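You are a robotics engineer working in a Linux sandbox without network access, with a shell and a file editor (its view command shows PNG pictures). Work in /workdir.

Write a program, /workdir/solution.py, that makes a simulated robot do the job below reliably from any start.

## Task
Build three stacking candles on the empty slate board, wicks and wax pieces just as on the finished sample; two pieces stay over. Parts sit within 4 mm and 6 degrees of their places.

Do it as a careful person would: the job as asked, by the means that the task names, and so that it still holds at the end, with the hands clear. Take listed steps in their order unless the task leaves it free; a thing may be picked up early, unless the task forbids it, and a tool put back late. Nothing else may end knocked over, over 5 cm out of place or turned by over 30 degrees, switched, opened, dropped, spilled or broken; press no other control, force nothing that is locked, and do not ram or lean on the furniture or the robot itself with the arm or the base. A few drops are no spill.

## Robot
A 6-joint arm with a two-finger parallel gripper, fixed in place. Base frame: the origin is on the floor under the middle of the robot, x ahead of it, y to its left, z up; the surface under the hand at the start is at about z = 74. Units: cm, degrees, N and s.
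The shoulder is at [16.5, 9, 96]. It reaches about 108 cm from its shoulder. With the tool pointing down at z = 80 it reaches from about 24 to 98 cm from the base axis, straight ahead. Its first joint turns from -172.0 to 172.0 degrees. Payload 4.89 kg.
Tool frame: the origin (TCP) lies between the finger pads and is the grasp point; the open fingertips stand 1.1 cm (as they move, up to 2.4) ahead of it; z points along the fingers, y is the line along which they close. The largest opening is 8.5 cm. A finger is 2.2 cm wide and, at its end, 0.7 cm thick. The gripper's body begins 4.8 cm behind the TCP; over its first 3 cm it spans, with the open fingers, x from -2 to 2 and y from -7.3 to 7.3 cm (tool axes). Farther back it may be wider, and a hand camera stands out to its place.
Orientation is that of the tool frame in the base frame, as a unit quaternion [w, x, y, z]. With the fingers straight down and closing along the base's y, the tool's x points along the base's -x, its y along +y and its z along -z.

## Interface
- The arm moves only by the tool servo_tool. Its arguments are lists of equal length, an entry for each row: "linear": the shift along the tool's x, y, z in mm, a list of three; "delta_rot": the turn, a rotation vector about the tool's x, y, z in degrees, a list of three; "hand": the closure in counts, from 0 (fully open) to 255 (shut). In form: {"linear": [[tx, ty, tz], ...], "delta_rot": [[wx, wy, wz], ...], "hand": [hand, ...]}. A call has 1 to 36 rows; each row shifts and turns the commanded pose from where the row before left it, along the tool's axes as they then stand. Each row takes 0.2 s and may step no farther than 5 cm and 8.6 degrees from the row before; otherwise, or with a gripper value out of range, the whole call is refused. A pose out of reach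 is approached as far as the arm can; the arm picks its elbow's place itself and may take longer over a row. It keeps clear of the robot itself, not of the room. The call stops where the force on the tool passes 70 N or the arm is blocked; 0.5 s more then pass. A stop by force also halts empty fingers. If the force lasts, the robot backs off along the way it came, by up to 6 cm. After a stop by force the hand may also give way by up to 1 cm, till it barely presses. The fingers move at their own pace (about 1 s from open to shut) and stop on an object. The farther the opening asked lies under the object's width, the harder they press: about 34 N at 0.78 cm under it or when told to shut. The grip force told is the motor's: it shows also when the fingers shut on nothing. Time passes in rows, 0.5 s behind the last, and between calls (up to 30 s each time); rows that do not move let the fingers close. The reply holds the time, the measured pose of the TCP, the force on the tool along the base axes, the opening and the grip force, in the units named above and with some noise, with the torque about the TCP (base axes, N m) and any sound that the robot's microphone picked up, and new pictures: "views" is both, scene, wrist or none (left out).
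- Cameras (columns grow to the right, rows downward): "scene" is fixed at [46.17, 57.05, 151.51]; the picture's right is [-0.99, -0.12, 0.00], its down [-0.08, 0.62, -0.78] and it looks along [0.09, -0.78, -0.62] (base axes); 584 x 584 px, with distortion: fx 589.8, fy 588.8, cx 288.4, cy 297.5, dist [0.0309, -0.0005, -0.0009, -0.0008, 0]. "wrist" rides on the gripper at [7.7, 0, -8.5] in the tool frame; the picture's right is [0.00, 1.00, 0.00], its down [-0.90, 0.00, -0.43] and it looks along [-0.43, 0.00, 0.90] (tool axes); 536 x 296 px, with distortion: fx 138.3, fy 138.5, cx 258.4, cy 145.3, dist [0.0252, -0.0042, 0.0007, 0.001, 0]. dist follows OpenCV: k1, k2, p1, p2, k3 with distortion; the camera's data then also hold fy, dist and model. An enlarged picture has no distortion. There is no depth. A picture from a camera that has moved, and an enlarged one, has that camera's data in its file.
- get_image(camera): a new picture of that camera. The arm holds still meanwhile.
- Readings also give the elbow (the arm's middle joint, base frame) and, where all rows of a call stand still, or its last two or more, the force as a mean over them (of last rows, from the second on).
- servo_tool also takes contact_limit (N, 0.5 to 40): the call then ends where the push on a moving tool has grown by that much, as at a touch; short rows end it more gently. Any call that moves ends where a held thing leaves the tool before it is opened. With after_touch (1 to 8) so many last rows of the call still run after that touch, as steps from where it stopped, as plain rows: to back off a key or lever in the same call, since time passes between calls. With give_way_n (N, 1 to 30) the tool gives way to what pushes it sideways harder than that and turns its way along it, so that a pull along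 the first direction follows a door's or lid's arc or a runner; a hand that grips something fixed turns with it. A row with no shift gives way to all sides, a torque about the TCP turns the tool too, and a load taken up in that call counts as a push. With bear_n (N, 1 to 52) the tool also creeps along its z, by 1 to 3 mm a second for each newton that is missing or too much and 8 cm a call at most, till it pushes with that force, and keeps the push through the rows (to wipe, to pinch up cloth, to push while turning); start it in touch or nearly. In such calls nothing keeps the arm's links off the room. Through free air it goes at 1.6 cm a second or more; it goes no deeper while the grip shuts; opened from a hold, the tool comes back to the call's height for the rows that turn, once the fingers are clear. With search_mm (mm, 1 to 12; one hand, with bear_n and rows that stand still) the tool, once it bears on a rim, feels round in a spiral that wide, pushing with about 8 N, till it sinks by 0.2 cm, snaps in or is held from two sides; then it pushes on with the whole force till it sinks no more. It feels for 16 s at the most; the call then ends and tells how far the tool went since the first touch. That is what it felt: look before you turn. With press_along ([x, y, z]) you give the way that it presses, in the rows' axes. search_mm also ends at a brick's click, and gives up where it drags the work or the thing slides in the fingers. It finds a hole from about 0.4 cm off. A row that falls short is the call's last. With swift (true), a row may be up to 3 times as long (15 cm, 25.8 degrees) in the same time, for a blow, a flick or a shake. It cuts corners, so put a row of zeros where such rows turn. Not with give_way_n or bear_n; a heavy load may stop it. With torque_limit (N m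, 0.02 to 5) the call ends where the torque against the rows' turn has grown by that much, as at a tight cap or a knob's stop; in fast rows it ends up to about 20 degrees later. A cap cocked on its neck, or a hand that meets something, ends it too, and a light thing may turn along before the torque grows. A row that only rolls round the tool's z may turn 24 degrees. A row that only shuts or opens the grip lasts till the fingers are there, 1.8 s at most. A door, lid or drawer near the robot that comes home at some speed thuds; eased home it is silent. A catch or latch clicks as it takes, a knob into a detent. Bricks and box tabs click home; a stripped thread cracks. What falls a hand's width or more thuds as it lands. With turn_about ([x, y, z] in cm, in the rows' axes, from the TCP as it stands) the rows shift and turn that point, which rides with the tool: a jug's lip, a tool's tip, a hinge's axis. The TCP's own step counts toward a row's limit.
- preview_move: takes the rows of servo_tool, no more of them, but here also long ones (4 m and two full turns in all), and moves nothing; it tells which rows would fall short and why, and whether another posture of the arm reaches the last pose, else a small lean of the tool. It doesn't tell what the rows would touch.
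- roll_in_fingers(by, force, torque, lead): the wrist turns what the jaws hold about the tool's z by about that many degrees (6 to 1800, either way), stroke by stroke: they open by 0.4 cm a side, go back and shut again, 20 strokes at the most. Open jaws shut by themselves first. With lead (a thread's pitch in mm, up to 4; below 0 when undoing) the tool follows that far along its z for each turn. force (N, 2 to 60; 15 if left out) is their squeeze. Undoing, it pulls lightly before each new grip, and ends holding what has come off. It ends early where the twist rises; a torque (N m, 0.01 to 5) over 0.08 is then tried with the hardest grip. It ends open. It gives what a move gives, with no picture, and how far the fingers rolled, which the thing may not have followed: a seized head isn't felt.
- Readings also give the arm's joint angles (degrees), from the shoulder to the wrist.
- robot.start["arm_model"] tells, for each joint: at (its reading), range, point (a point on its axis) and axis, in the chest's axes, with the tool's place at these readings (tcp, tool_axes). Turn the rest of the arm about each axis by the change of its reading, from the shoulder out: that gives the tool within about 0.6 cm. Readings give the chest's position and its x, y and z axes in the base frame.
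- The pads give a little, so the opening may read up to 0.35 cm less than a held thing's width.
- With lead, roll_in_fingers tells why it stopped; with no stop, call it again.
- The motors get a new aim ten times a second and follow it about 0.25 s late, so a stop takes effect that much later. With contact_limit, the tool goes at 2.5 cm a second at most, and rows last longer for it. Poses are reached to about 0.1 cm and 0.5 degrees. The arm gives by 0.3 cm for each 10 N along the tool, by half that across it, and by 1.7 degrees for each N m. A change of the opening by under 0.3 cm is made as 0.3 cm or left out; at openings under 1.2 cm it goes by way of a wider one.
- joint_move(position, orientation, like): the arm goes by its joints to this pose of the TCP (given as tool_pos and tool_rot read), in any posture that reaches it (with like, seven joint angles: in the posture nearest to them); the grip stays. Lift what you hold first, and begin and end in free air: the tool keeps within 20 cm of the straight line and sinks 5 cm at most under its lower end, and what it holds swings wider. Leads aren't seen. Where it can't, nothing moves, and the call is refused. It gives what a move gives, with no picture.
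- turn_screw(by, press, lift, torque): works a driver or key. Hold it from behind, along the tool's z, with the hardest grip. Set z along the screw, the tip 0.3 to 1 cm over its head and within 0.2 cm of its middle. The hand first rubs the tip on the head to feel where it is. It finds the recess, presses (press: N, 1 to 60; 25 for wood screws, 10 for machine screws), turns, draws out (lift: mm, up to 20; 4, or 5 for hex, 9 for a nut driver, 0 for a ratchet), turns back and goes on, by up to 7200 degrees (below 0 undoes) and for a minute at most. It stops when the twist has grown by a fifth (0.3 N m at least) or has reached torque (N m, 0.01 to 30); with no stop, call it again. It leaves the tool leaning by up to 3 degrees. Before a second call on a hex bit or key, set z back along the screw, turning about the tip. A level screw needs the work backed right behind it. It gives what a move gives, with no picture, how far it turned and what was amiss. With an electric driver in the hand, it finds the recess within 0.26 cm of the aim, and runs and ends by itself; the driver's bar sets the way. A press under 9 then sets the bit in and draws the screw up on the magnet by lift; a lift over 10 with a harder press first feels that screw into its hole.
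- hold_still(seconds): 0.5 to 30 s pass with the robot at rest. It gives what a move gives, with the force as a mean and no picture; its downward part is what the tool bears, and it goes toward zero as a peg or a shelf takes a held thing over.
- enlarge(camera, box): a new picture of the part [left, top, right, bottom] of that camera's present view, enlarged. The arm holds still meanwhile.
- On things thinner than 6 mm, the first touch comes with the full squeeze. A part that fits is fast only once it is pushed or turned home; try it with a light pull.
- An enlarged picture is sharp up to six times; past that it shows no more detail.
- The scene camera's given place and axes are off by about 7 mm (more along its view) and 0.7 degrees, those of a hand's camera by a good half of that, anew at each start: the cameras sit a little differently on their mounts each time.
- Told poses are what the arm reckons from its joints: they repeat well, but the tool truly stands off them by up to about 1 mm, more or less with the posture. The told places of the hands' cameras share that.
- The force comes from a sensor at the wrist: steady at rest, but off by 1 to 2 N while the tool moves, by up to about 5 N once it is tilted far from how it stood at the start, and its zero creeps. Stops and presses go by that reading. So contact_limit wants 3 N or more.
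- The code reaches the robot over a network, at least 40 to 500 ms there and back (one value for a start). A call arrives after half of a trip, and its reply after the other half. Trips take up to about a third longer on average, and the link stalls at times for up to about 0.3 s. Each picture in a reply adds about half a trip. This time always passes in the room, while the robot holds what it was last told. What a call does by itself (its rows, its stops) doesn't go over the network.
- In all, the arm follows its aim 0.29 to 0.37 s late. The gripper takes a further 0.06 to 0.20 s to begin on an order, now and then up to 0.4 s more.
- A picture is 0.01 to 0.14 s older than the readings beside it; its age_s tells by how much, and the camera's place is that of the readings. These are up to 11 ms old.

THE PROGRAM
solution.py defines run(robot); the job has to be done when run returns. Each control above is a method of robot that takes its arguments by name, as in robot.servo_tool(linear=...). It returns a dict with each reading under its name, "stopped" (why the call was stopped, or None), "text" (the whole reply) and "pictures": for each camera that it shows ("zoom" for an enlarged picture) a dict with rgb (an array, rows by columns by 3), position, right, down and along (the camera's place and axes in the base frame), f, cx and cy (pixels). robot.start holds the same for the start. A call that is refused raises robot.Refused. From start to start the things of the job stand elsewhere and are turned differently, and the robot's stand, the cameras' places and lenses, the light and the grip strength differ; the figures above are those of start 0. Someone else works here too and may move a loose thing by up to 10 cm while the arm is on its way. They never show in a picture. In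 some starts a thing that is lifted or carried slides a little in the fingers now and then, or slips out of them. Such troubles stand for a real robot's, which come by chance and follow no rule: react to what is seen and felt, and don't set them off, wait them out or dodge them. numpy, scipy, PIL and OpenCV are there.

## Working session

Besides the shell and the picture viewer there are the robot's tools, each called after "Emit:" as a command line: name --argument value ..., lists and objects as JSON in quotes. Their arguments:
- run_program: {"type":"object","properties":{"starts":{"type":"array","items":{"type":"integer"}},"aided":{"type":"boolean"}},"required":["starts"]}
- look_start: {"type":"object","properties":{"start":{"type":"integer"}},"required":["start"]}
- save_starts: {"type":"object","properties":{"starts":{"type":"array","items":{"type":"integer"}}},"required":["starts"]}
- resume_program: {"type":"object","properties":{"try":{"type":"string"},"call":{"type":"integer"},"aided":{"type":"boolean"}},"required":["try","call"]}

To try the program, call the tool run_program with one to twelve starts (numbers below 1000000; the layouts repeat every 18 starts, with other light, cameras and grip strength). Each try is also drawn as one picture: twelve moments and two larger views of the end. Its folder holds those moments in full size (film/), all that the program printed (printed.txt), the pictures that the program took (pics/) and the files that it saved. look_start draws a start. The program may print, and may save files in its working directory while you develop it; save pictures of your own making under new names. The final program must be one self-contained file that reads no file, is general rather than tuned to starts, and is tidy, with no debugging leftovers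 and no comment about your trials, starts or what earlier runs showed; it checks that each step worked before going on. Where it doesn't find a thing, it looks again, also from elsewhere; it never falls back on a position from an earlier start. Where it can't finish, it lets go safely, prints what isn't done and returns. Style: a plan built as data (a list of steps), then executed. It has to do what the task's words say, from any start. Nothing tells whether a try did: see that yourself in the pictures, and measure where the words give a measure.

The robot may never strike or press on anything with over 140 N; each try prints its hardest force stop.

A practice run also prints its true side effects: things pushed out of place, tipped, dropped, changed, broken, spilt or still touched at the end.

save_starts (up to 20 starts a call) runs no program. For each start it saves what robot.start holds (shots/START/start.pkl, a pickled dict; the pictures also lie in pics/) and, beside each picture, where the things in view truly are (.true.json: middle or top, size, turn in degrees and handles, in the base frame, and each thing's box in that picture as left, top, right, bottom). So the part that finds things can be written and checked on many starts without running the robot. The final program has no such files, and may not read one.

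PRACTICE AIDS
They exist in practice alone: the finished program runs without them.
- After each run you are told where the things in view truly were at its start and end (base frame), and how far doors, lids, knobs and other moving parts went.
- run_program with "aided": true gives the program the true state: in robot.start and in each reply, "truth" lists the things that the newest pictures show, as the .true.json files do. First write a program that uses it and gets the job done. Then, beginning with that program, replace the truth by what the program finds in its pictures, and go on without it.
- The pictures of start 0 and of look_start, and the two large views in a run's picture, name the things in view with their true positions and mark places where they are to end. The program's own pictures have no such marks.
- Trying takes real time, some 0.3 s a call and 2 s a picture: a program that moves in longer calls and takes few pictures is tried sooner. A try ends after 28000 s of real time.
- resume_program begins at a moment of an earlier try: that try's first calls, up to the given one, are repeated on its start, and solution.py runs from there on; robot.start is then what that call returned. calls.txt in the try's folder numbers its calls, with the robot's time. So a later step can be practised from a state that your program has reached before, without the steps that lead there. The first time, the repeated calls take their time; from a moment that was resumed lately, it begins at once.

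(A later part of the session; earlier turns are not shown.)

```bash
cd /workdir && cat src/a_base.py src/b_bodies.py
```

```text
"""Builds three stacking candles on the empty slate board, just as on the finished sample.

The hand camera finds the table and the things on it, is calibrated on the board and reads the
sample. From that a list of steps is made and carried out. The hand works leaning, so that a wick
passes beside the gripper and each piece can be carried all the way down to its seat.

Units are cm, degrees and N, in the base frame. A hand pose is the array [x, y, z, heading, lean]:
the place of the TCP, the direction that the fingers lean towards, and their angle from plumb.
"""
import heapq
import itertools
from dataclasses import dataclass, field, replace
from functools import cached_property
from typing import Callable

import cv2
import numpy as np
from scipy.spatial.transform import Rotation

# The workplace and the kit.
TABLE_Z = 74.0
TABLE_SIZE = (116.3, 39.8)
SILL_DEPTH, SILL_UNDER, SILL_TOP = 9.2, 23.7, 26.6
WINDOW_DEPTH = 5.0
BOARD_SIZE = (29.0, 10.4, 2.4)
SOCKET_PITCH, SOCKET_DEPTH, NUMBER_OFFSET = 9.5, 1.55, 4.3
SAUCER_RADIUS, SAUCER_RISE = 3.19, 0.15
RACK_SIZE = (14.2, 4.9, 3.0)
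RACK_PITCH, RACK_DEPTH = 5.0, 2.2
WICK_RADIUS, WICK_TIP, WICK_TAPER, WICK_LENGTHS = 0.3, 0.16, 0.35, (14.1, 16.7, 19.9)
WICK_SURPLUS = 2.7  # by how much a wick is longer than its stack of pieces
HEIGHT_STEP = 0.2  # the heights of all pieces are multiples of this
HOLE_RADIUS, HOLE_CHAMFER, EDGE_CHAMFER = 0.385, 0.2, 0.11

# The robot.
UPPER_ARM, FOREARM, WRIST_SIDE, WRIST_LINK, WRIST_TO_TCP = 42.5, 39.2, 13.3, 10.0, 24.2
FULL_OPENING, COUNTS_PER_CM = 8.5, 30.0
MAX_ROWS = 36
MOUNT_SPREAD = (0.4, 0.4, 0.4, 0.5, 0.5, 0.5, 0.008)  # the camera's place, turn and focal length

UP = np.array([0.0, 0.0, 1.0])


class Failed(Exception):
    """A step did not work out."""


# ---------------------------------------------------------------------------------- geometry

def unit(v):
    return v / np.maximum(np.linalg.norm(v, axis=-1, keepdims=True), 1e-9)


def direction(angle):
    """Level unit vector(s) at this angle from the base's x."""
    a = np.radians(angle)
    return np.stack([np.cos(a), np.sin(a), np.zeros_like(a)], axis=-1)


def angle_of(v):
    return float(np.degrees(np.arctan2(v[1], v[0])))


def wrap(angle, period=360.0):
    return (angle + period / 2) % period - period / 2


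def turn(vector):
    """Rotation matrix of a rotation vector in degrees."""
    return cv2.Rodrigues(np.radians(np.asarray(vector, float)))[0]


def span(reach, step):
    """Values from -reach to reach, about a step apart, with 0 among them."""
    n = round(reach / step)
    return np.linspace(-reach, reach, 2 * n + 1) if n else np.zeros(1)


def lattice(*values):
    return np.stack(np.meshgrid(*values, indexing="ij"), axis=-1).reshape(-1, len(values))


@dataclass
class Frame:
    """Where a thing is and how it is turned."""
    place: np.ndarray
    axes: np.ndarray = field(default_factory=lambda: np.eye(3))

    @staticmethod
    def level(place, yaw):
        return Frame(np.asarray(place, float), turn(UP * yaw))

    @property
    def yaw(self):
        return angle_of(self.axes[:, 0])

    @property
    def tilt(self):
        return float(np.degrees(np.arccos(np.clip(self.axes[2, 2], -1, 1))))

    def out(self, points):
        """From this frame to the base frame."""
        return np.asarray(points, float) @ self.axes.T + self.place

    def into(self, points):
        """From the base frame to this frame."""
        return (np.asarray(points, float) - self.place) @ self.axes

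    def carry(self, inner):
        return Frame(self.out(inner.place), self.axes @ inner.axes)

    def relative(self, outer):
        return Frame(self.into(outer.place), self.axes.T @ outer.axes)


def tool_frame(pose):
    ahead, lean = direction(pose[3]), np.radians(pose[4])
    x = -ahead * np.cos(lean) - UP * np.sin(lean)
    z = ahead * np.sin(lean) - UP * np.cos(lean)
    return Frame(np.array(pose[:3], float), np.stack([x, np.cross(z, x), z], axis=1))


def hand_pose(place, heading, lean):
    return np.array([*place, heading, lean], float)


def putting(spot, target, heading, lean):
    """The hand pose that puts this spot of the tool frame at the target."""
    return hand_pose(target - tool_frame([0, 0, 0, heading, lean]).out(spot), heading, lean)


def shifted(pose, shift):
    return pose + np.array([*shift, 0.0, 0.0])


def between(start, end, step, turn_step):
    """The poses on the straight way from one pose to another, without the first."""
    change = end - start
    count = max(np.linalg.norm(change[:3]) / step, np.linalg.norm(change[3:]) / turn_step, 1)
    return np.linspace(start, end, int(np.ceil(count)) + 1)[1:]


# ---------------------------------------------------------------------------- models of things
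# A model tells which of its edges a camera sees, as line segments in the model's own frame.

def loop(points):
    return np.stack([points, np.roll(points, -1, axis=0)], axis=1)


def circle(radius, z, count=36):
    return direction(np.arange(count) * 360 / count) * radius + UP * z


def silhouette(points, eye):
    """The outline of a convex cloud of points."""
    sight = unit(points.mean(axis=0) - eye)
    across = np.linalg.svd(sight[None])[2][1:]
    flat = (points - eye) @ across.T / ((points - eye) @ sight)[:, None]
    return loop(points[cv2.convexHull(flat.astype(np.float32), returnPoints=False)[:, 0]])


class Shape:
    """A wax piece: rings (radius, height) around a hole, with the origin under its middle."""

    def __init__(self, name, profile, sides=0, rib_depth=0.0, creases=(0, 1, 2, 3)):
        self.name, self.profile, self.sides, self.creases = name, profile, sides, creases
        self.radius, self.height = np.max(profile, axis=0)
        self.period = 360 / sides if sides else 0.0
        self.width = 2 * self.radius * np.cos(np.radians(self.period / 2))
        self.top_radius = profile[-1][0]
        self.prism = bool(sides) and not rib_depth
        angles = np.linspace(0, 360, sides if self.prism else 72, endpoint=False)
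        dent = rib_depth * (1 - np.cos(np.radians(angles * sides))) / 2
        self.rings = np.array([direction(angles) * (r - dent)[:, None] + UP * z for r, z in profile])

    @cached_property
    def faces(self):
        """Outward normals of the bands of faces: the bottom, those between rings, the top."""
        around = np.roll(self.rings, -1, axis=1) - self.rings
        bands = np.cross(around[:-1], np.diff(self.rings, axis=0))
        cap = np.broadcast_to(UP, (1, *bands.shape[1:]))
        return np.concatenate([-cap, bands, cap])

    def skin(self, with_top):
        """Points and normals around the middle of its side, and on its top."""
        around = circle(1.0, 0)
        radius = np.interp(self.height / 2, *np.transpose(self.profile)[::-1])
        side = around * radius * self.width / (2 * self.radius) + UP * self.height / 2
        top = circle(max(0.6 * self.top_radius, 0.75), self.height)[:len(around) * with_top]
        return np.concatenate([side, top]), np.concatenate([around, np.tile(UP, (len(top), 1))])

    def outline(self, eye):
        return silhouette(self.rings.reshape(-1, 3), eye)

    def edges(self, eye):
        found = [self.outline(eye)]
        for k in self.creases:
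            sight = eye - self.rings[k]
            k %= len(self.rings)
            found.append(loop(self.rings[k])[((self.faces[k:k + 2] * sight).sum(-1) > 0).all(0)])
        if self.prism:
            facing = (self.faces[2] * (eye - self.rings[1])).sum(-1) > 0
            found.append(self.rings[1:3].swapaxes(0, 1)[facing & np.roll(facing, 1)])
        for z, outward in ((0.0, -1), (self.height, 1)):
            rise = (eye[2] - z) * outward
            if rise > 0:
                throat = circle(HOLE_RADIUS, z - outward * HOLE_CHAMFER)
                at_mouth = throat + (eye - throat) * HOLE_CHAMFER / (rise + HOLE_CHAMFER)
                visible = np.linalg.norm(at_mouth[:, :2], axis=1) < HOLE_RADIUS + HOLE_CHAMFER
                found += [loop(circle(HOLE_RADIUS + HOLE_CHAMFER, z)), loop(throat)[visible]]
        return np.concatenate(found)


def chamfered(radius, height, inset=EDGE_CHAMFER):
    return [(radius - inset, 0), (radius, EDGE_CHAMFER),
            (radius, height - EDGE_CHAMFER), (radius - inset, height)]


SHAPES = {shape.name: shape for shape in (
    Shape("disc", chamfered(2.7, 1.6)),
    Shape("hexagon", chamfered(2.6, 2.2, 0.13), sides=6),
    Shape("drum", chamfered(2.1, 2.8), sides=12, rib_depth=0.19),
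    Shape("cube", chamfered(2.45, 3.4, 0.15), sides=4),
    Shape("cone", [(2.1, 0), (2.2, EDGE_CHAMFER), (2.2, 1.1), (0.8, 3.6)], creases=(0, -1)),
    Shape("ball", [(2.2 * np.cos(a), 1.9 + 2.2 * np.sin(a))
                   for a in np.linspace(-1, 1, 15) * np.arcsin(1.9 / 2.2)], creases=(0, -1)))}


@dataclass
class Stacked:
    """A piece between others: only the edges of its near side show."""
    shape: Shape

    def edges(self, eye):
        edges = self.shape.edges(eye)
        middles = edges.mean(axis=1)[:, :2]
        return edges[(middles @ unit(eye[:2]) > -0.7) & (np.linalg.norm(middles, axis=1) > 0.7)]


@dataclass
class Stick:
    """The stretch between two heights of a wick, which is tapered at both ends."""
    length: float
    low: float
    high: float

    def edges(self, eye):
        profile = [0, WICK_TAPER, self.length - WICK_TAPER, self.length]
        heights = np.clip(profile, self.low, self.high)
        radii = np.interp(heights, profile, [WICK_TIP, WICK_RADIUS, WICK_RADIUS, WICK_TIP])
        outline = silhouette(np.concatenate([circle(r, z) for r, z in zip(radii, heights)]), eye)
        z = outline[:, :, 2]
        return outline[(z[:, 0] != z[:, 1]) | (z[:, 0] == 0) | (z[:, 0] == self.length)]


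@dataclass
class Lines:
    """Edges that show from wherever the camera looks, and the outline of a body, if it has one."""
    segments: np.ndarray
    body: np.ndarray = None

    def edges(self, eye):
        if self.body is None:
            return self.segments
        outline = silhouette(self.body, eye)
        return np.concatenate([self.segments, outline[outline[:, :, 2].min(axis=1) < -1]])


def rectangle(length, width, z=0.0):
    corners = np.array([[-1, 1, 0], [-1, -1, 0], [1, -1, 0], [1, 1, 0]]) * [length / 2, width / 2, 0]
    return loop(corners + UP * z)


def block(size, top=0.0):
    return np.concatenate([rectangle(*size[:2], z)[:, 0] for z in (top, -size[2])])


# Table, boards and rack have their origin in the middle of their top and x along their length.
# The table's y points to the wall; a board's numbers are on its -y side and count along x.
SOCKETS = np.outer([-1, 0, 1], [SOCKET_PITCH, 0, 0])
RACK_HOLES = np.outer([-1, 0, 1], [RACK_PITCH, 0, 0])
TABLE_EDGES = Lines(rectangle(*TABLE_SIZE)[:3])
RACK_EDGES = Lines(rectangle(*RACK_SIZE[:2]), block(RACK_SIZE))
SAUCERS = Lines(np.concatenate([loop(circle(SAUCER_RADIUS, 0, 72) + s) for s in SOCKETS]))
BOARD_EDGES = Lines(np.concatenate([SAUCERS.segments, rectangle(*BOARD_SIZE[:2], -SAUCER_RISE)]),
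                    block(BOARD_SIZE, -SAUCER_RISE))
```

```bash
cd /workdir && cat src/c_vision.py
```

```text
# ------------------------------------------------------------------------------------ pictures

def read_at(image, pixels):
    grid = np.clip(pixels, -1e4, 1e4).astype(np.float32).reshape(len(pixels), -1, 2)
    values = cv2.remap(image, grid, None, cv2.INTER_LINEAR, borderMode=cv2.BORDER_REPLICATE)
    return values.reshape(*pixels.shape[:-1], 3)


def tones_of(rgb):
    """The picture with its shadows lifted, so that edges in them count as well."""
    return np.float32(20 * np.sqrt(rgb * 160 / max(np.percentile(rgb, 90), 60) + 12))


@dataclass
class Shot:
    """A picture and its camera, whose axes are the picture's right, down and along."""
    rgb: np.ndarray
    tones: np.ndarray
    camera: Frame
    focal: float
    centre: np.ndarray
    hidden: np.ndarray

    @staticmethod
    def of(picture):
        u, _, v = np.linalg.svd(np.stack([picture[k] for k in ("right", "down", "along")], axis=1))
        rgb = cv2.GaussianBlur(picture["rgb"].astype(np.float32), (0, 0), 0.7)
        rim = np.pad(np.zeros(np.subtract(rgb.shape[:2], 6), np.uint8), 3, constant_values=1)
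        return Shot(rgb, tones_of(rgb), Frame(np.array(picture["position"], float), u @ v),
                    picture["f"], np.array([picture["cx"], picture["cy"]]), rim)

    def behind(self, clouds):
        """The same picture, with what these convex clouds of points cover marked as hidden."""
        hidden = self.hidden.copy()
        for cloud in clouds:
            if self.camera.into(cloud)[:, 2].min() > 0.5:
                cv2.fillConvexPoly(hidden, cv2.convexHull(np.int32(np.rint(self.project(cloud)))), 1)
        return replace(self, hidden=hidden)

    def behind_spheres(self, spheres):
        rims = unit(lattice([-1, 0, 1], [-1, 0, 1], [-1, 0, 1]))
        return self.behind(spheres[:, None, :3] + (spheres[:, None, 3:] + 0.15) * rims)

    def corrected(self, mount):
        """The same picture, with the camera shifted, turned and its focal length scaled."""
        camera = self.camera.carry(Frame(mount[:3], turn(mount[3:6])))
        return replace(self, camera=camera, focal=self.focal * (1 + mount[6]))

    def project(self, points):
        seen = self.camera.into(points)
        return self.centre + self.focal * seen[..., :2] / np.maximum(seen[..., 2:], 1e-3)

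    def cells(self, pixels):
        """The rows and columns of these pixels, or of the picture's rim where they lie beyond."""
        cells = np.clip(np.rint(pixels[..., ::-1]), 0, np.subtract(self.hidden.shape, 1))
        return tuple(np.moveaxis(cells.astype(int), -1, 0))

    def shows(self, pixels):
        return self.hidden[self.cells(pixels)] == 0

    def pixels_per_cm(self, place):
        return self.focal / max(self.camera.into(place)[2], 1.0)

    def gradients(self, blur):
        """The products xx, xy and yy of the colour gradient, per pixel."""
        image = cv2.GaussianBlur(self.tones, (0, 0), blur)
        dy, dx = np.gradient(image * blur, axis=(0, 1))
        return np.stack([(dx * dx).sum(-1), (dx * dy).sum(-1), (dy * dy).sum(-1)], axis=-1)


def trace(shot, segments, frame, count):
    """About count points along these segments of a thing, with their normals in the picture."""
    ends = shot.project(frame.out(segments))
    lengths = np.linalg.norm(np.diff(shot.camera.into(frame.out(segments)), axis=1)[:, 0], axis=1)
    lengths *= np.sqrt(np.maximum(1e-4, 1 - (unit(np.diff(segments, axis=1)[:, 0]) * unit(
        frame.into(shot.camera.place) - segments[:, 0])).sum(-1) ** 2))
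    total = np.cumsum(lengths)
    marks = (np.arange(count) + 0.5) / count * total[-1]
    index = np.searchsorted(total, marks)
    part = ((total[index] - marks) / lengths[index])[:, None]
    points = segments[index, 0] * part + segments[index, 1] * (1 - part)
    return points, unit(ends[index, 1] - ends[index, 0]) @ np.array([[0.0, -1.0], [1.0, 0.0]])


def visible_edges(shot, model, frame, count=240):
    return trace(shot, model.edges(frame.into(shot.camera.place)), frame, count)


def nearest_edges(shot, pixels, normals, reach):
    """How far along each normal the best colour edge lies, and how strong it is."""
    offsets = span(reach + 1, 0.5)
    line = pixels[:, None] + offsets[:, None] * normals[:, None]
    along = normals[:, None, ::-1] * [1.5, -1.5]
    colours = sum(read_at(shot.tones, line + k * along) for k in (-1, 0, 1)) / 3
    slope = np.linalg.norm(np.gradient(colours, 0.5, axis=1), axis=2)
    peak = (slope[:, 1:-1] >= slope[:, :-2]) & (slope[:, 1:-1] > slope[:, 2:])
    merit = peak * np.sqrt(slope[:, 1:-1]) * np.exp(-0.5 * (offsets[1:-1] / reach) ** 2)
    best = merit.argmax(axis=1) + 1
    before, top, after = (slope[np.arange(len(best)), best + k] for k in (-1, 0, 1))
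    fraction = np.clip(0.5 * (after - before) / (2 * top - before - after + 1e-6), -0.5, 0.5)
    return offsets[best] + 0.5 * fraction, top * (merit.max(axis=1) > 0) * shot.shows(pixels)


def edge_support(shots, model, frame):
    """The share of a model's edges in view that the pictures bear out, from 0 to 1."""
    shares = []
    for shot in shots:
        points, normals = visible_edges(shot, model, frame)
        pixels = shot.project(frame.out(points))
        slack = max(0.8, 0.035 * shot.pixels_per_cm(frame.place))
        offset, strength = nearest_edges(shot, pixels, normals, 2.5 * slack)
        share = strength ** 2 / (strength ** 2 + 9) * np.exp(-0.5 * (offset / slack) ** 2)
        shares.append(share[shot.shows(pixels)])
    shares = np.concatenate(shares)
    return float(shares.sum() / max(len(shares), 100))


def edge_scores(shots, model, turns, places, step):
    """How well the pictures show a model's edges at these turns and places, about a step apart."""
    scores = np.zeros((len(turns), len(places)))
    middle = places.mean(axis=0)
    for shot in shots:
        gradients = shot.gradients(max(0.8, 0.45 * step * shot.pixels_per_cm(middle)))
        for k, axes in enumerate(turns):
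            points, normals = visible_edges(shot, model, Frame(middle, axes), 120)
            pixels = shot.project(points @ axes.T + places[:, None])
            xx, xy, yy = np.moveaxis(gradients[shot.cells(pixels)], -1, 0)
            x, y = normals.T
            across = xx * x * x + 2 * xy * x * y + yy * y * y
            strength = np.sqrt(np.maximum(across - 6 * (xx + yy - across), 0))
            scores[k] += (shot.shows(pixels) * strength / (strength + 6)).mean(axis=1)
    return scores / len(shots)


def scan(shots, model, turns, places, step):
    scores = edge_scores(shots, model, turns, places, step)
    k, j = np.unravel_index(scores.argmax(), scores.shape)
    return Frame(places[j], turns[k])


def align(shots, model, frame, spread, reach, basis=np.eye(3), mount_spread=np.zeros(7)):
    """Fits a model's edges to the pictures, looking for them up to reach cm away.

    spread tells how far the frame may be off: along and about the axes of basis. mount_spread
    tells the same of the camera. Gives the frame and the correction of the camera's mount.
    """
    spreads = np.array([*spread, *mount_spread], float)
    free = np.flatnonzero(spreads)
    change = np.zeros(len(spreads))

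    def moved(x):
        return Frame(frame.place + basis @ x[:3], turn(basis @ x[3:6]) @ frame.axes)

    def misfit(x, matches):
        now = moved(x)
        return np.concatenate([((shot.corrected(x[6:]).project(now.out(points)) - pixels) * normals)
                               .sum(-1) for shot, points, pixels, normals in matches])

    for radius in np.geomspace(max(2.0, reach * shots[0].pixels_per_cm(frame.place)), 2.0, 6):
        matches, trust = [], []
        for shot in shots:
            view = shot.corrected(change[6:])
            points, normals = visible_edges(view, model, moved(change))
            pixels = view.project(moved(change).out(points))
            offset, strength = nearest_edges(view, pixels, normals, radius)
            matches.append((shot, points, pixels + offset[:, None] * normals, normals))
            trust.append(strength ** 2 / (strength ** 2 + 16))
        for _ in range(3):
            error = misfit(change, matches)
            slopes = np.stack([misfit(change + 1e-3 * np.eye(len(change))[k], matches) - error
                               for k in free], axis=1) * 1e3
            weight = np.concatenate(trust) / (1 + (error / (0.35 * radius)) ** 2) ** 2 / radius ** 2
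            prior = 1 / spreads[free] ** 2
            change[free] -= np.linalg.solve((slopes.T * weight) @ slopes + np.diag(prior),
                                            (slopes.T * weight) @ error + prior * change[free])
    return moved(change), change[6:]


def locate(shots, model, frame, reach, swing):
    """Finds a level thing that is up to reach cm and swing degrees off from this frame."""
    extent, step = abs(model.edges(UP * 50 + 20)[..., :2]).max(), np.inf
    while step > 0.2:
        step = max(reach / 5, 0.12)
        yaw_step = np.degrees(1.3 * step / extent)
        frame = scan(shots, model, [turn(UP * yaw) @ frame.axes for yaw in span(swing, yaw_step)],
                     frame.place + lattice(span(reach, step), span(reach, step), [0.0]), step)
        reach, swing = 1.5 * step, min(swing, 1.2 * yaw_step)
    return align(shots, model, frame, (0.3, 0.3, 0, 0, 0, 2 * swing), 0.2)[0]


def hue_of(rgb):
    """A vector that tells a colour apart from others, however bright the light."""
    grey = np.mean(rgb, axis=-1, keepdims=True)
    return (rgb - grey) / (np.linalg.norm(rgb - grey, axis=-1, keepdims=True) + 0.15 * grey + 1)


def colour_of(shots, shape, frame, stacked=False):
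    """The hue of a piece's side and, unless it is in a stack, of its top."""
    points, normals = shape.skin(with_top=not stacked)
    colours = []
    for shot in shots:
        pixels = shot.project(frame.out(points))
        facing = (normals * unit(frame.into(shot.camera.place) - points)).sum(axis=1)
        colours.append(read_at(shot.rgb, pixels)[shot.shows(pixels) & (facing > 0.8 * facing.max())])
    colours = np.concatenate(colours)
    return hue_of(np.median(colours, axis=0)) if len(colours) else np.zeros(3)


# ------------------------------------------------------------------------- views from straight up

def soft(value, threshold, width):
    """Near 1 above the threshold and near 0 below it."""
    return 0.5 + 0.5 * np.tanh((value - threshold) / width)


@dataclass
class TopView:
    """A level plane as seen from straight above: log colours, by the x and y of a frame."""
    frame: Frame
    cell: float
    points: np.ndarray
    colour: np.ndarray
    known: np.ndarray

    @staticmethod
    def of(shots, frame, size, cell, relative=True):
        """The mean of the pictures; relative colours are those against the plane's usual one."""
        xs, ys = span(size[0] / 2, cell), span(size[1] / 2, cell)
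        points = frame.out(lattice(xs, ys, [0.0]).reshape(len(xs), len(ys), 3))
        colour, weight = np.zeros(points.shape), np.zeros((len(xs), len(ys), 1))
        for shot in shots:
            pixels = shot.project(points)
            seen, logs = shot.shows(pixels), np.log(read_at(shot.rgb, pixels) + 6)
            if seen.any():
                share = (seen / ((points - shot.camera.place) ** 2).sum(axis=-1))[..., None]
                colour += share * (logs - relative * np.median(logs[seen], axis=0))
                weight += share
        return TopView(frame, cell, points, colour / np.maximum(weight, 1e-12), weight[..., 0] > 0)

    def best_match(self, layers, size, allowed=True):
        """The level frame where the patterns (functions of x and y) fit their maps best."""
        reach = span(round(np.hypot(*size) / 2 / self.cell + 4) * self.cell, self.cell)
        offsets = lattice(reach, reach, [0.0]).reshape(len(reach), len(reach), 3)
        best = (-np.inf, None)
        for yaw in np.arange(0, 180, 90 * self.cell / max(size)):
            x, y, _ = np.moveaxis(offsets @ turn(UP * yaw), -1, 0)
            score = sum(cv2.filter2D(np.float32(image), -1, np.float32(pattern(x, y)),
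                                     borderType=cv2.BORDER_CONSTANT) for image, pattern in layers)
            score = np.where(allowed, score * self.cell ** 2 / (size[0] * size[1]), -np.inf)
            if score.max() > best[0]:
                spot = self.points[np.unravel_index(score.argmax(), score.shape)]
                best = (float(score.max()), Frame.level(spot, self.frame.yaw + yaw))
        return best


def within(x, y, size, border=0.0):
    return (abs(x) < size[0] / 2 + border) & (abs(y) < size[1] / 2 + border)


def slab(size, border):
    """The pattern of a rectangle that stands out from a border around it."""
    return lambda x, y: 2.0 * within(x, y, size) - within(x, y, size, border)


def saucers(x, y):
    return np.hypot(x - SOCKET_PITCH * np.clip(np.rint(x / SOCKET_PITCH), -1, 1), y) < SAUCER_RADIUS


def spot_table(shots):
    """The table: a khaki rectangle on a red floor, with the wall on the side away from the robot."""
    evidence = 0
    for shot in shots:
        view = TopView.of([shot], Frame(UP * TABLE_Z), (280, 280), 1.5, relative=False)
        red, green, blue = np.moveaxis(view.colour, -1, 0)
        khaki = soft(green - 0.68 * red - 0.32 * blue, -0.065, 0.02) * soft(red - blue, 0.2, 0.06)
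        evidence += view.known * soft(red, np.log(45), 0.1) * (2 * khaki - 1)
    score, table = view.best_match([(evidence, slab(TABLE_SIZE, 4.5))], TABLE_SIZE)
    if table.axes[:, 1] @ table.place < 0:
        table = Frame.level(table.place, table.yaw + 180)
    return score / len(shots), table


def spot_board(view, apart_from=None):
    """A slate board with brass saucers; the empty one shows them best."""
    red, _, blue = np.moveaxis(view.colour, -1, 0)
    slate = soft(blue - red, 0.25, 0.08) * soft(-red, 0.2, 0.1)
    brass = soft(red - blue, 0.45, 0.1)
    allowed = apart_from is None or ~within(
        *np.moveaxis(apart_from.into(view.points), -1, 0)[:2], 1.8 * np.array(BOARD_SIZE))
    return view.best_match([(slate, lambda x, y: slab(BOARD_SIZE, 1.2)(x, y) - saucers(x, y)),
                            (brass, saucers)], BOARD_SIZE[:2], allowed)


def spot_rack(view):
    red, green, _ = np.moveaxis(view.colour, -1, 0)
    walnut = soft(red - green, 0.1, 0.05) * soft(-green, 0.25, 0.1) * soft(green - red, -0.8, 0.1)
    walnut *= view.frame.into(view.points)[..., 1] < TABLE_SIZE[1] / 2 - 4.5
    return view.best_match([(walnut, slab(RACK_SIZE, 1.2))], RACK_SIZE[:2])


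def numbered(shots, board):
    """The board's frame, turned so that the printed numbers are on its -y side."""
    def print_contrast(frame):
        patch = lattice(span(0.4, 0.1), span(0.6, 0.1), [0.0]) - [0, NUMBER_OFFSET, 0]
        contrasts = [0.0]
        for shot, socket in itertools.product(shots, SOCKETS):
            pixels = shot.project(frame.out([socket + patch + [dx, 0, 0] for dx in (0, -2.2, 2.2)]))
            if shot.shows(pixels).all() and frame.into(shot.camera.place)[1] < 15:
                number, *beside = np.log(read_at(shot.rgb, pixels).min(axis=-1).mean(axis=-1) + 6)
                contrasts.append(np.clip(number - max(beside), 0, 0.5))
        return sum(contrasts)

    return max((board, Frame.level(board.place, board.yaw + 180)), key=print_contrast)


def roundness(view):
    """How far colour edges close in around each spot as those of a piece do, from 0 to 1."""
    dx, dy = np.gradient(cv2.GaussianBlur(view.colour, (0, 0), 0.8), view.cell, axis=(0, 1))
    edges = ((dx + 1j * dy) ** 2).sum(axis=-1) * cv2.erode(np.uint8(view.known), np.ones((5, 5)))
    edges /= abs(edges) + 0.3 ** 2
    reach = span(10 * view.cell, view.cell)
    offsets = reach[:, None] + 1j * reach
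    ring = (abs(abs(offsets) - 2.2) < 0.8) * np.exp(2j * np.angle(offsets))
    return sum(cv2.filter2D(np.float32(part(edges)), -1, np.float32(part(ring)),
                            borderType=cv2.BORDER_CONSTANT) for part in (np.real, np.imag)
               ) / abs(ring).sum()


def spot_pieces(shots, table, least=0.33):
    """The places on the table where a piece may lie, the likeliest first."""
    plane = Frame(table.place + UP * 2.0, table.axes)
    views = [TopView.of([shot], plane, np.add(TABLE_SIZE, 8), 0.35) for shot in shots]
    score = np.max([roundness(view) for view in views], axis=0)
    score *= within(*np.moveaxis(plane.into(views[0].points), -1, 0)[:2], TABLE_SIZE)
    peaks = score >= np.maximum(least, cv2.dilate(score, np.ones((15, 15))))
    return views[0].points[peaks][np.argsort(-score[peaks])] - UP * 2.0
```

```bash
cd /workdir && cat src/d_arm.py src/e_scene.py
```

```text
# ----------------------------------------------------------------------------------------- arm
# For keeping clear of things, the hand and the arm are clouds of spheres (x, y, z, radius).

def packed(low, high, radius):
    """Spheres that fill a box."""
    return lattice(*[np.linspace(a + radius, b - radius, round((b - a - 2 * radius) / radius / 1.3) + 1)
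                     for a, b in zip(low, high)], [radius])


def chain(start, end, radius):
    count = int(np.ceil(np.linalg.norm(np.subtract(end, start)) / radius)) + 1
    return np.linspace([*start, radius], [*end, radius], count)


def carried(frame, spheres):
    return np.column_stack([frame.out(spheres[:, :3]), spheres[:, 3]])


def fingertip(opening):
    """How far the fingertips stand ahead of the TCP."""
    return np.sqrt(5.7 ** 2 - (opening / 2 - 0.57) ** 2) - 3.3


def finger_spheres(opening):
    y, z = opening / 2, fingertip(opening)
    finger = np.concatenate([
        packed((-1.1, y, z - 3.75), (1.1, y + 0.7, z), 0.35),
        packed((-1.3, y + 0.3, z - 4.8), (1.3, y + 1.3, z - 1.2), 0.5),
        *[chain((x, y + 0.8, z - 4.6), (x, y + 2.7, z - 5.3), 0.9) for x in (-0.4, 0.4)],
        chain((0, y + 2.7, z - 5.3), (0, 5.2 + opening / 8, -7), 1.1),
        *[chain((x, y + 0.6, z - 4.8), (x, 1.3, -8.1), 0.8) for x in (-1.2, 1.2)],
        chain((0, 5.2 + opening / 8, -7), (0, 3, -9.5), 1.1)])
    return np.concatenate([finger, finger * [1, -1, 1, 1]])


HAND_SPHERES = np.concatenate([
    packed((-3, -4.2, -11), (3, 4.2, -7.8), 1.5),
    chain((0, 0, -12.5), (0, 0, -WRIST_TO_TCP), 4.0),
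    packed((-5.45, -2.1, -11.7), (-3.15, 2.1, -8.2), 0.55),
    carried(Frame(np.array([7.7, 0, -8.5]), turn([0, -25.4, 0])),
            packed((-1.3, -1.3, -2.6), (1.3, 1.3, 0), 0.55)),
    chain((8.5, 0, -11), (3, 0, -14), 0.8)])


def arm_spheres(tools, shoulder):
    """The wrist and forearm for each of these tool frames, and whether the arm gets there."""
    along = np.array([tool.axes[:, 2] for tool in tools])
    wrist = np.array([tool.place for tool in tools]) - WRIST_TO_TCP * along
    x, y, _ = (wrist - shoulder).T
    swing = np.degrees(np.arctan2(y, x) - np.arcsin(np.minimum(WRIST_SIDE / np.hypot(x, y), 1)))
    side = direction(swing + 90)
    second = wrist - WRIST_LINK * unit(np.cross(along, side))
    first = second - WRIST_SIDE * side
    reach = np.linalg.norm(first - shoulder, axis=1, keepdims=True)
    out = (first - shoulder) / reach
    ahead = (UPPER_ARM ** 2 - FOREARM ** 2 + reach ** 2) / (2 * reach)
    rise = np.sqrt(np.maximum(UPPER_ARM ** 2 - ahead ** 2, 0))
    elbow = shoulder + ahead * out + rise * np.cross(out, side)
    centres = np.concatenate([np.linspace(wrist, second, 3), np.linspace(second, first, 4)[1:],
                              np.linspace(first, elbow, 8)[1:]]).swapaxes(0, 1)
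    within_reach = (reach[:, 0] < UPPER_ARM + FOREARM - 2) & (np.hypot(x, y) > WRIST_SIDE + 6)
    steady = abs((along * side).sum(axis=1)) < 0.9
    return np.pad(centres, ((0, 0), (0, 0), (0, 1)), constant_values=5.8), within_reach & steady, swing


class Arm:
    """Moves the hand, grips and takes pictures."""

    def __init__(self, robot):
        self.robot, self.reading, self.counts = robot, robot.start, 0
        self.shoulder = np.add(robot.start["chest position"], robot.start["arm_model"]["point"][0])
        self.whole_view = Shot.of(robot.start["pictures"]["wrist"])
        self.lens = self.tool.relative(self.whole_view.camera)
        self.mount = np.zeros(7)

    @property
    def tool(self):
        rotation = Rotation.from_quat(np.roll(self.reading["tool_rot"], -1))
        return Frame(np.array(self.reading["tool_pos"], float), rotation.as_matrix())

    @property
    def pose(self):
        tool, joints = self.tool, self.reading["joint angles"]
        roughly = joints[0] - joints[-1]
        heading = roughly + wrap(angle_of(tool.axes[:, 1]) - 90 - roughly)
        along = tool.axes[:, 2]
        return hand_pose(tool.place, heading, angle_of([-along[2], along @ direction(heading)]))

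    @property
    def opening(self):
        return float(np.clip(self.reading["width"], 0, FULL_OPENING))

    def follow(self, poses, **options):
        """Goes through these poses, one to a row. Tells why it stopped early, if it did."""
        frames = [self.tool, *map(tool_frame, [*poses, poses[-1], poses[-1]])]
        rows = [before.relative(after) for before, after in itertools.pairwise(frames)]
        for first in range(0, len(rows), MAX_ROWS):
            batch = rows[first:first + MAX_ROWS]
            self.reading = self.robot.servo_tool(
                linear=[(10 * row.place).tolist() for row in batch],
                delta_rot=[Rotation.from_matrix(row.axes).as_rotvec(degrees=True).tolist()
                           for row in batch],
                hand=[self.counts] * len(batch), **options)
            if self.reading["stopped"]:
                return self.reading["stopped"]
        return None

    def move(self, *corners, step=3.5):
        """Goes through free air in straight lines, with a halt at each corner."""
        poses = []
        for start, end in itertools.pairwise([self.pose, *corners]):
            poses += [*between(start, end, step, 7.0), end]
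        reason = self.follow(poses[:-1])
        if reason or np.linalg.norm(self.tool.place - corners[-1][:3]) > 1.5:
            raise Failed(f"the hand did not arrive ({reason or 'it fell short'})")

    def settle(self, pose):
        """Closes the last gap to a pose nearby."""
        for _ in range(3):
            if np.linalg.norm(self.tool.place - pose[:3]) < 0.04:
                break
            self.move(pose, step=1.0)

    def feel(self, pose, force, step=0.5):
        """Goes slowly to a pose, and tells whether a push of this force stopped it before."""
        return self.follow(between(self.pose, pose, step, 3.0), contact_limit=force) is not None

    def grip(self, opening):
        self.counts = int(np.clip(round(255 - opening * COUNTS_PER_CM), 0, 255))
        self.reading = self.robot.servo_tool(linear=[[0, 0, 0]], delta_rot=[[0, 0, 0]],
                                             hand=[self.counts])

    def snap(self, points, margin):
        """An enlarged picture of these points and of what lies within the margin around them."""
        view = replace(self.whole_view, camera=self.tool.carry(self.lens))
        pixels = view.project(np.reshape(points, (-1, 1, 3)) + margin * np.r_[np.eye(3), -np.eye(3)])
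        low, high = pixels.min(axis=(0, 1)), pixels.max(axis=(0, 1))
        size = np.array(view.rgb.shape[1::-1], float)
        half = size / 2 * np.clip(max((high - low) / size), 1 / 6, 1)
        middle = np.clip((low + high) / 2, half, size - half)
        box = np.clip([*(middle - half), *(middle + half)], 0, [*size, *size])
        shot = Shot.of(self.robot.enlarge(camera="wrist", box=box.tolist())["pictures"]["zoom"])
        shot.camera.place = self.tool.place + shot.camera.axes @ self.lens.axes.T @ self.lens.place
        fingers = carried(self.tool, finger_spheres(self.opening))
        return shot.corrected(self.mount).behind_spheres(fingers)
# --------------------------------------------------------------------------------------- scene

@dataclass
class Solid:
    """A block that stands on the origin of its frame, with its upright edges rounded."""
    frame: Frame
    size: tuple
    rounding: float = 0.0

    @staticmethod
    def under(frame, size, centre=(0, 0, 0)):
        """The block whose top has its middle at this point of the frame."""
        return Solid(Frame(frame.out(centre - UP * size[2]), frame.axes), size)

    @staticmethod
    def post(frame, radius, height):
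        return Solid(frame, (2 * radius, 2 * radius, height), radius)

    def corners(self):
        flat = (circle(self.rounding, 0, 12)[:, None] + rectangle(
            self.size[0] - 2 * self.rounding, self.size[1] - 2 * self.rounding)[:, 0]).reshape(-1, 3)
        return self.frame.out(np.concatenate([flat, flat + UP * self.size[2]]))

    def distance(self, points):
        x, y, z = np.moveaxis(abs(self.frame.into(points) - UP * self.size[2] / 2), -1, 0)
        x, y = x - self.size[0] / 2 + self.rounding, y - self.size[1] / 2 + self.rounding
        return outside(outside(x, y) - self.rounding, z - self.size[2] / 2)


def outside(a, b):
    """The signed distance from the corner of the plane where both a and b are negative."""
    return np.hypot(np.maximum(a, 0), np.maximum(b, 0)) + np.minimum(np.maximum(a, b), 0)


@dataclass(eq=False)
class Piece:
    shape: Shape
    colour: np.ndarray
    frame: Frame

    @property
    def solid(self):
        return Solid.post(self.frame, self.shape.radius, self.shape.height)

    @property
    def spheres(self):
        radius, height = self.shape.radius, self.shape.height
        return np.concatenate([np.column_stack([circle(radius - 0.5, z, 12), [0.6] * 12])
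                               for z in (0.6, height - 0.6)])


@dataclass(eq=False)
class Wick:
    """Its frame stands at its foot, with z along it."""
    length: float
    frame: Frame

    @property
    def solid(self):
        return Solid.post(self.frame, WICK_RADIUS, self.length)

    @property
    def spheres(self):
        return chain(UP * WICK_RADIUS, UP * (self.length - WICK_RADIUS), WICK_RADIUS + 0.05)

    def at(self, z):
        """The point of its axis at this height."""
        axis = self.frame.axes[:, 2]
        return self.frame.place + axis * (z - self.frame.place[2]) / axis[2]


@dataclass
class Scene:
    """What is known of the workplace. Until it has been looked over, anything may stand on it."""
    table: Frame
    board: Frame = None
    sample: Frame = None
    rack: Frame = None
    things: list = field(default_factory=list)

    def room(self):
        length, depth = TABLE_SIZE
        return [Solid.under(self.table, (400, depth, 80)),
                Solid.under(self.table, (400, 40, 200), (0, depth / 2 + 20, 120)),
                Solid.under(self.table, (400, 2 * WINDOW_DEPTH, 90), (0, depth / 2, SILL_TOP + 90)),
                Solid.under(self.table, (400, 2 * SILL_DEPTH, SILL_TOP - SILL_UNDER),
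                            (0, depth / 2, SILL_TOP)),
                Solid.under(self.table, (80, 120, 15), (length / 2 + 46, 0, 15))]

    def stands(self):
        """The boards, the candles of the sample and the rack."""
        solids = [Solid.under(frame, size) for frame, size in (
            (self.board, BOARD_SIZE), (self.sample, BOARD_SIZE), (self.rack, RACK_SIZE)) if frame]
        if self.sample:
            solids += [Solid.post(self.sample.carry(Frame(socket)), SAUCER_RADIUS,
                                  max(WICK_LENGTHS) - SOCKET_DEPTH) for socket in SOCKETS]
        return solids

    def solids(self, without=()):
        if not (self.board and self.sample and self.rack):
            return [*self.room(), Solid(self.table, (*TABLE_SIZE, max(WICK_LENGTHS) + 2))]
        return [*self.room(), *self.stands(), *[t.solid for t in self.things if t not in without]]


@dataclass
class Room:
    """Tells where the hand, with this opening and this load, stays clear of these solids."""
    solids: list
    shoulder: np.ndarray
    opening: float
    load: np.ndarray = field(default_factory=lambda: np.zeros((0, 4)))

    def clearance(self, poses):
        """The least distance to anything, up to 3 cm, at each pose; -inf where out of reach."""
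        poses = np.reshape(poses, (-1, 5))
        tools = [tool_frame(pose) for pose in poses]
        hand = np.concatenate([finger_spheres(self.opening), HAND_SPHERES, self.load])
        arm, reachable, swing = arm_spheres(tools, self.shoulder)
        spheres = np.concatenate([[carried(tool, hand) for tool in tools], arm], axis=1)
        low = (spheres[..., :3] - spheres[..., 3:]).min(axis=1) - 3
        high = (spheres[..., :3] + spheres[..., 3:]).max(axis=1) + 3
        gaps = np.where(reachable & (abs(swing - poses[:, 3]) < 160), 3.0, -np.inf)
        for solid in self.solids:
            corners = solid.corners()
            near = ((low < corners.max(axis=0)) & (high > corners.min(axis=0))).all(1) & (gaps > -3)
            if near.any():
                distance = solid.distance(spheres[near, :, :3]) - spheres[near, :, 3]
                gaps[near] = np.minimum(gaps[near], distance.min(axis=1))
        return gaps

    def along(self, *corners):
        """The least clearance on the straight ways through these poses."""
        ways = [between(a, b, 0.7, 2.0) for a, b in itertools.pairwise(corners)]
        return self.clearance(np.concatenate([[corners[0]], *ways])).min()

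    def route(self, start, goal, inward, margin=1.6):
        """The corners of the shortest clear way by places above and behind its two ends."""
        ends = np.array([start, goal])
        tight = np.minimum(self.clearance(ends), margin) - 0.15
        nodes = np.array([shifted(end, UP * rise + back * distance) for end in ends
                          for back in (-direction(end[3]), inward)
                          for rise, distance in lattice([0, 4, 9, 17, 28], [0, 6, 13, 24])])
        nodes = np.concatenate([ends, np.unique(nodes[self.clearance(nodes) > margin], axis=0)])

        def is_clear(a, b):
            poses = between(a, b, 1.0, 2.5)
            from_ends = np.linalg.norm(poses[:, None, :3] - ends[:, :3], axis=2)
            needed = np.minimum((np.maximum(tight, -2) + 0.12 * from_ends).min(axis=1), margin)
            return all((self.clearance(poses[k::4]) >= needed[k::4]).all()
                       for k in range(min(4, len(poses))))

        def cost(a, b):
            return np.linalg.norm((nodes[a] - nodes[b]) * [1, 1, 1, 0.3, 0.3])

        queue, done = [(0.0, 0.0, [0])], set()
        while queue:
            _, spent, way = heapq.heappop(queue)
            if way[-1] in done or (len(way) > 1 and not is_clear(*nodes[way[-2:]])):
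                continue
            if way[-1] == 1:
                return nodes[way[1:]]
            done.add(way[-1])
            for node in set(range(len(nodes))) - done:
                total = spent + cost(way[-1], node) + 4
                heapq.heappush(queue, (total + cost(node, 1), total, [*way, node]))
        raise Failed("there is no clear way for the hand")
```

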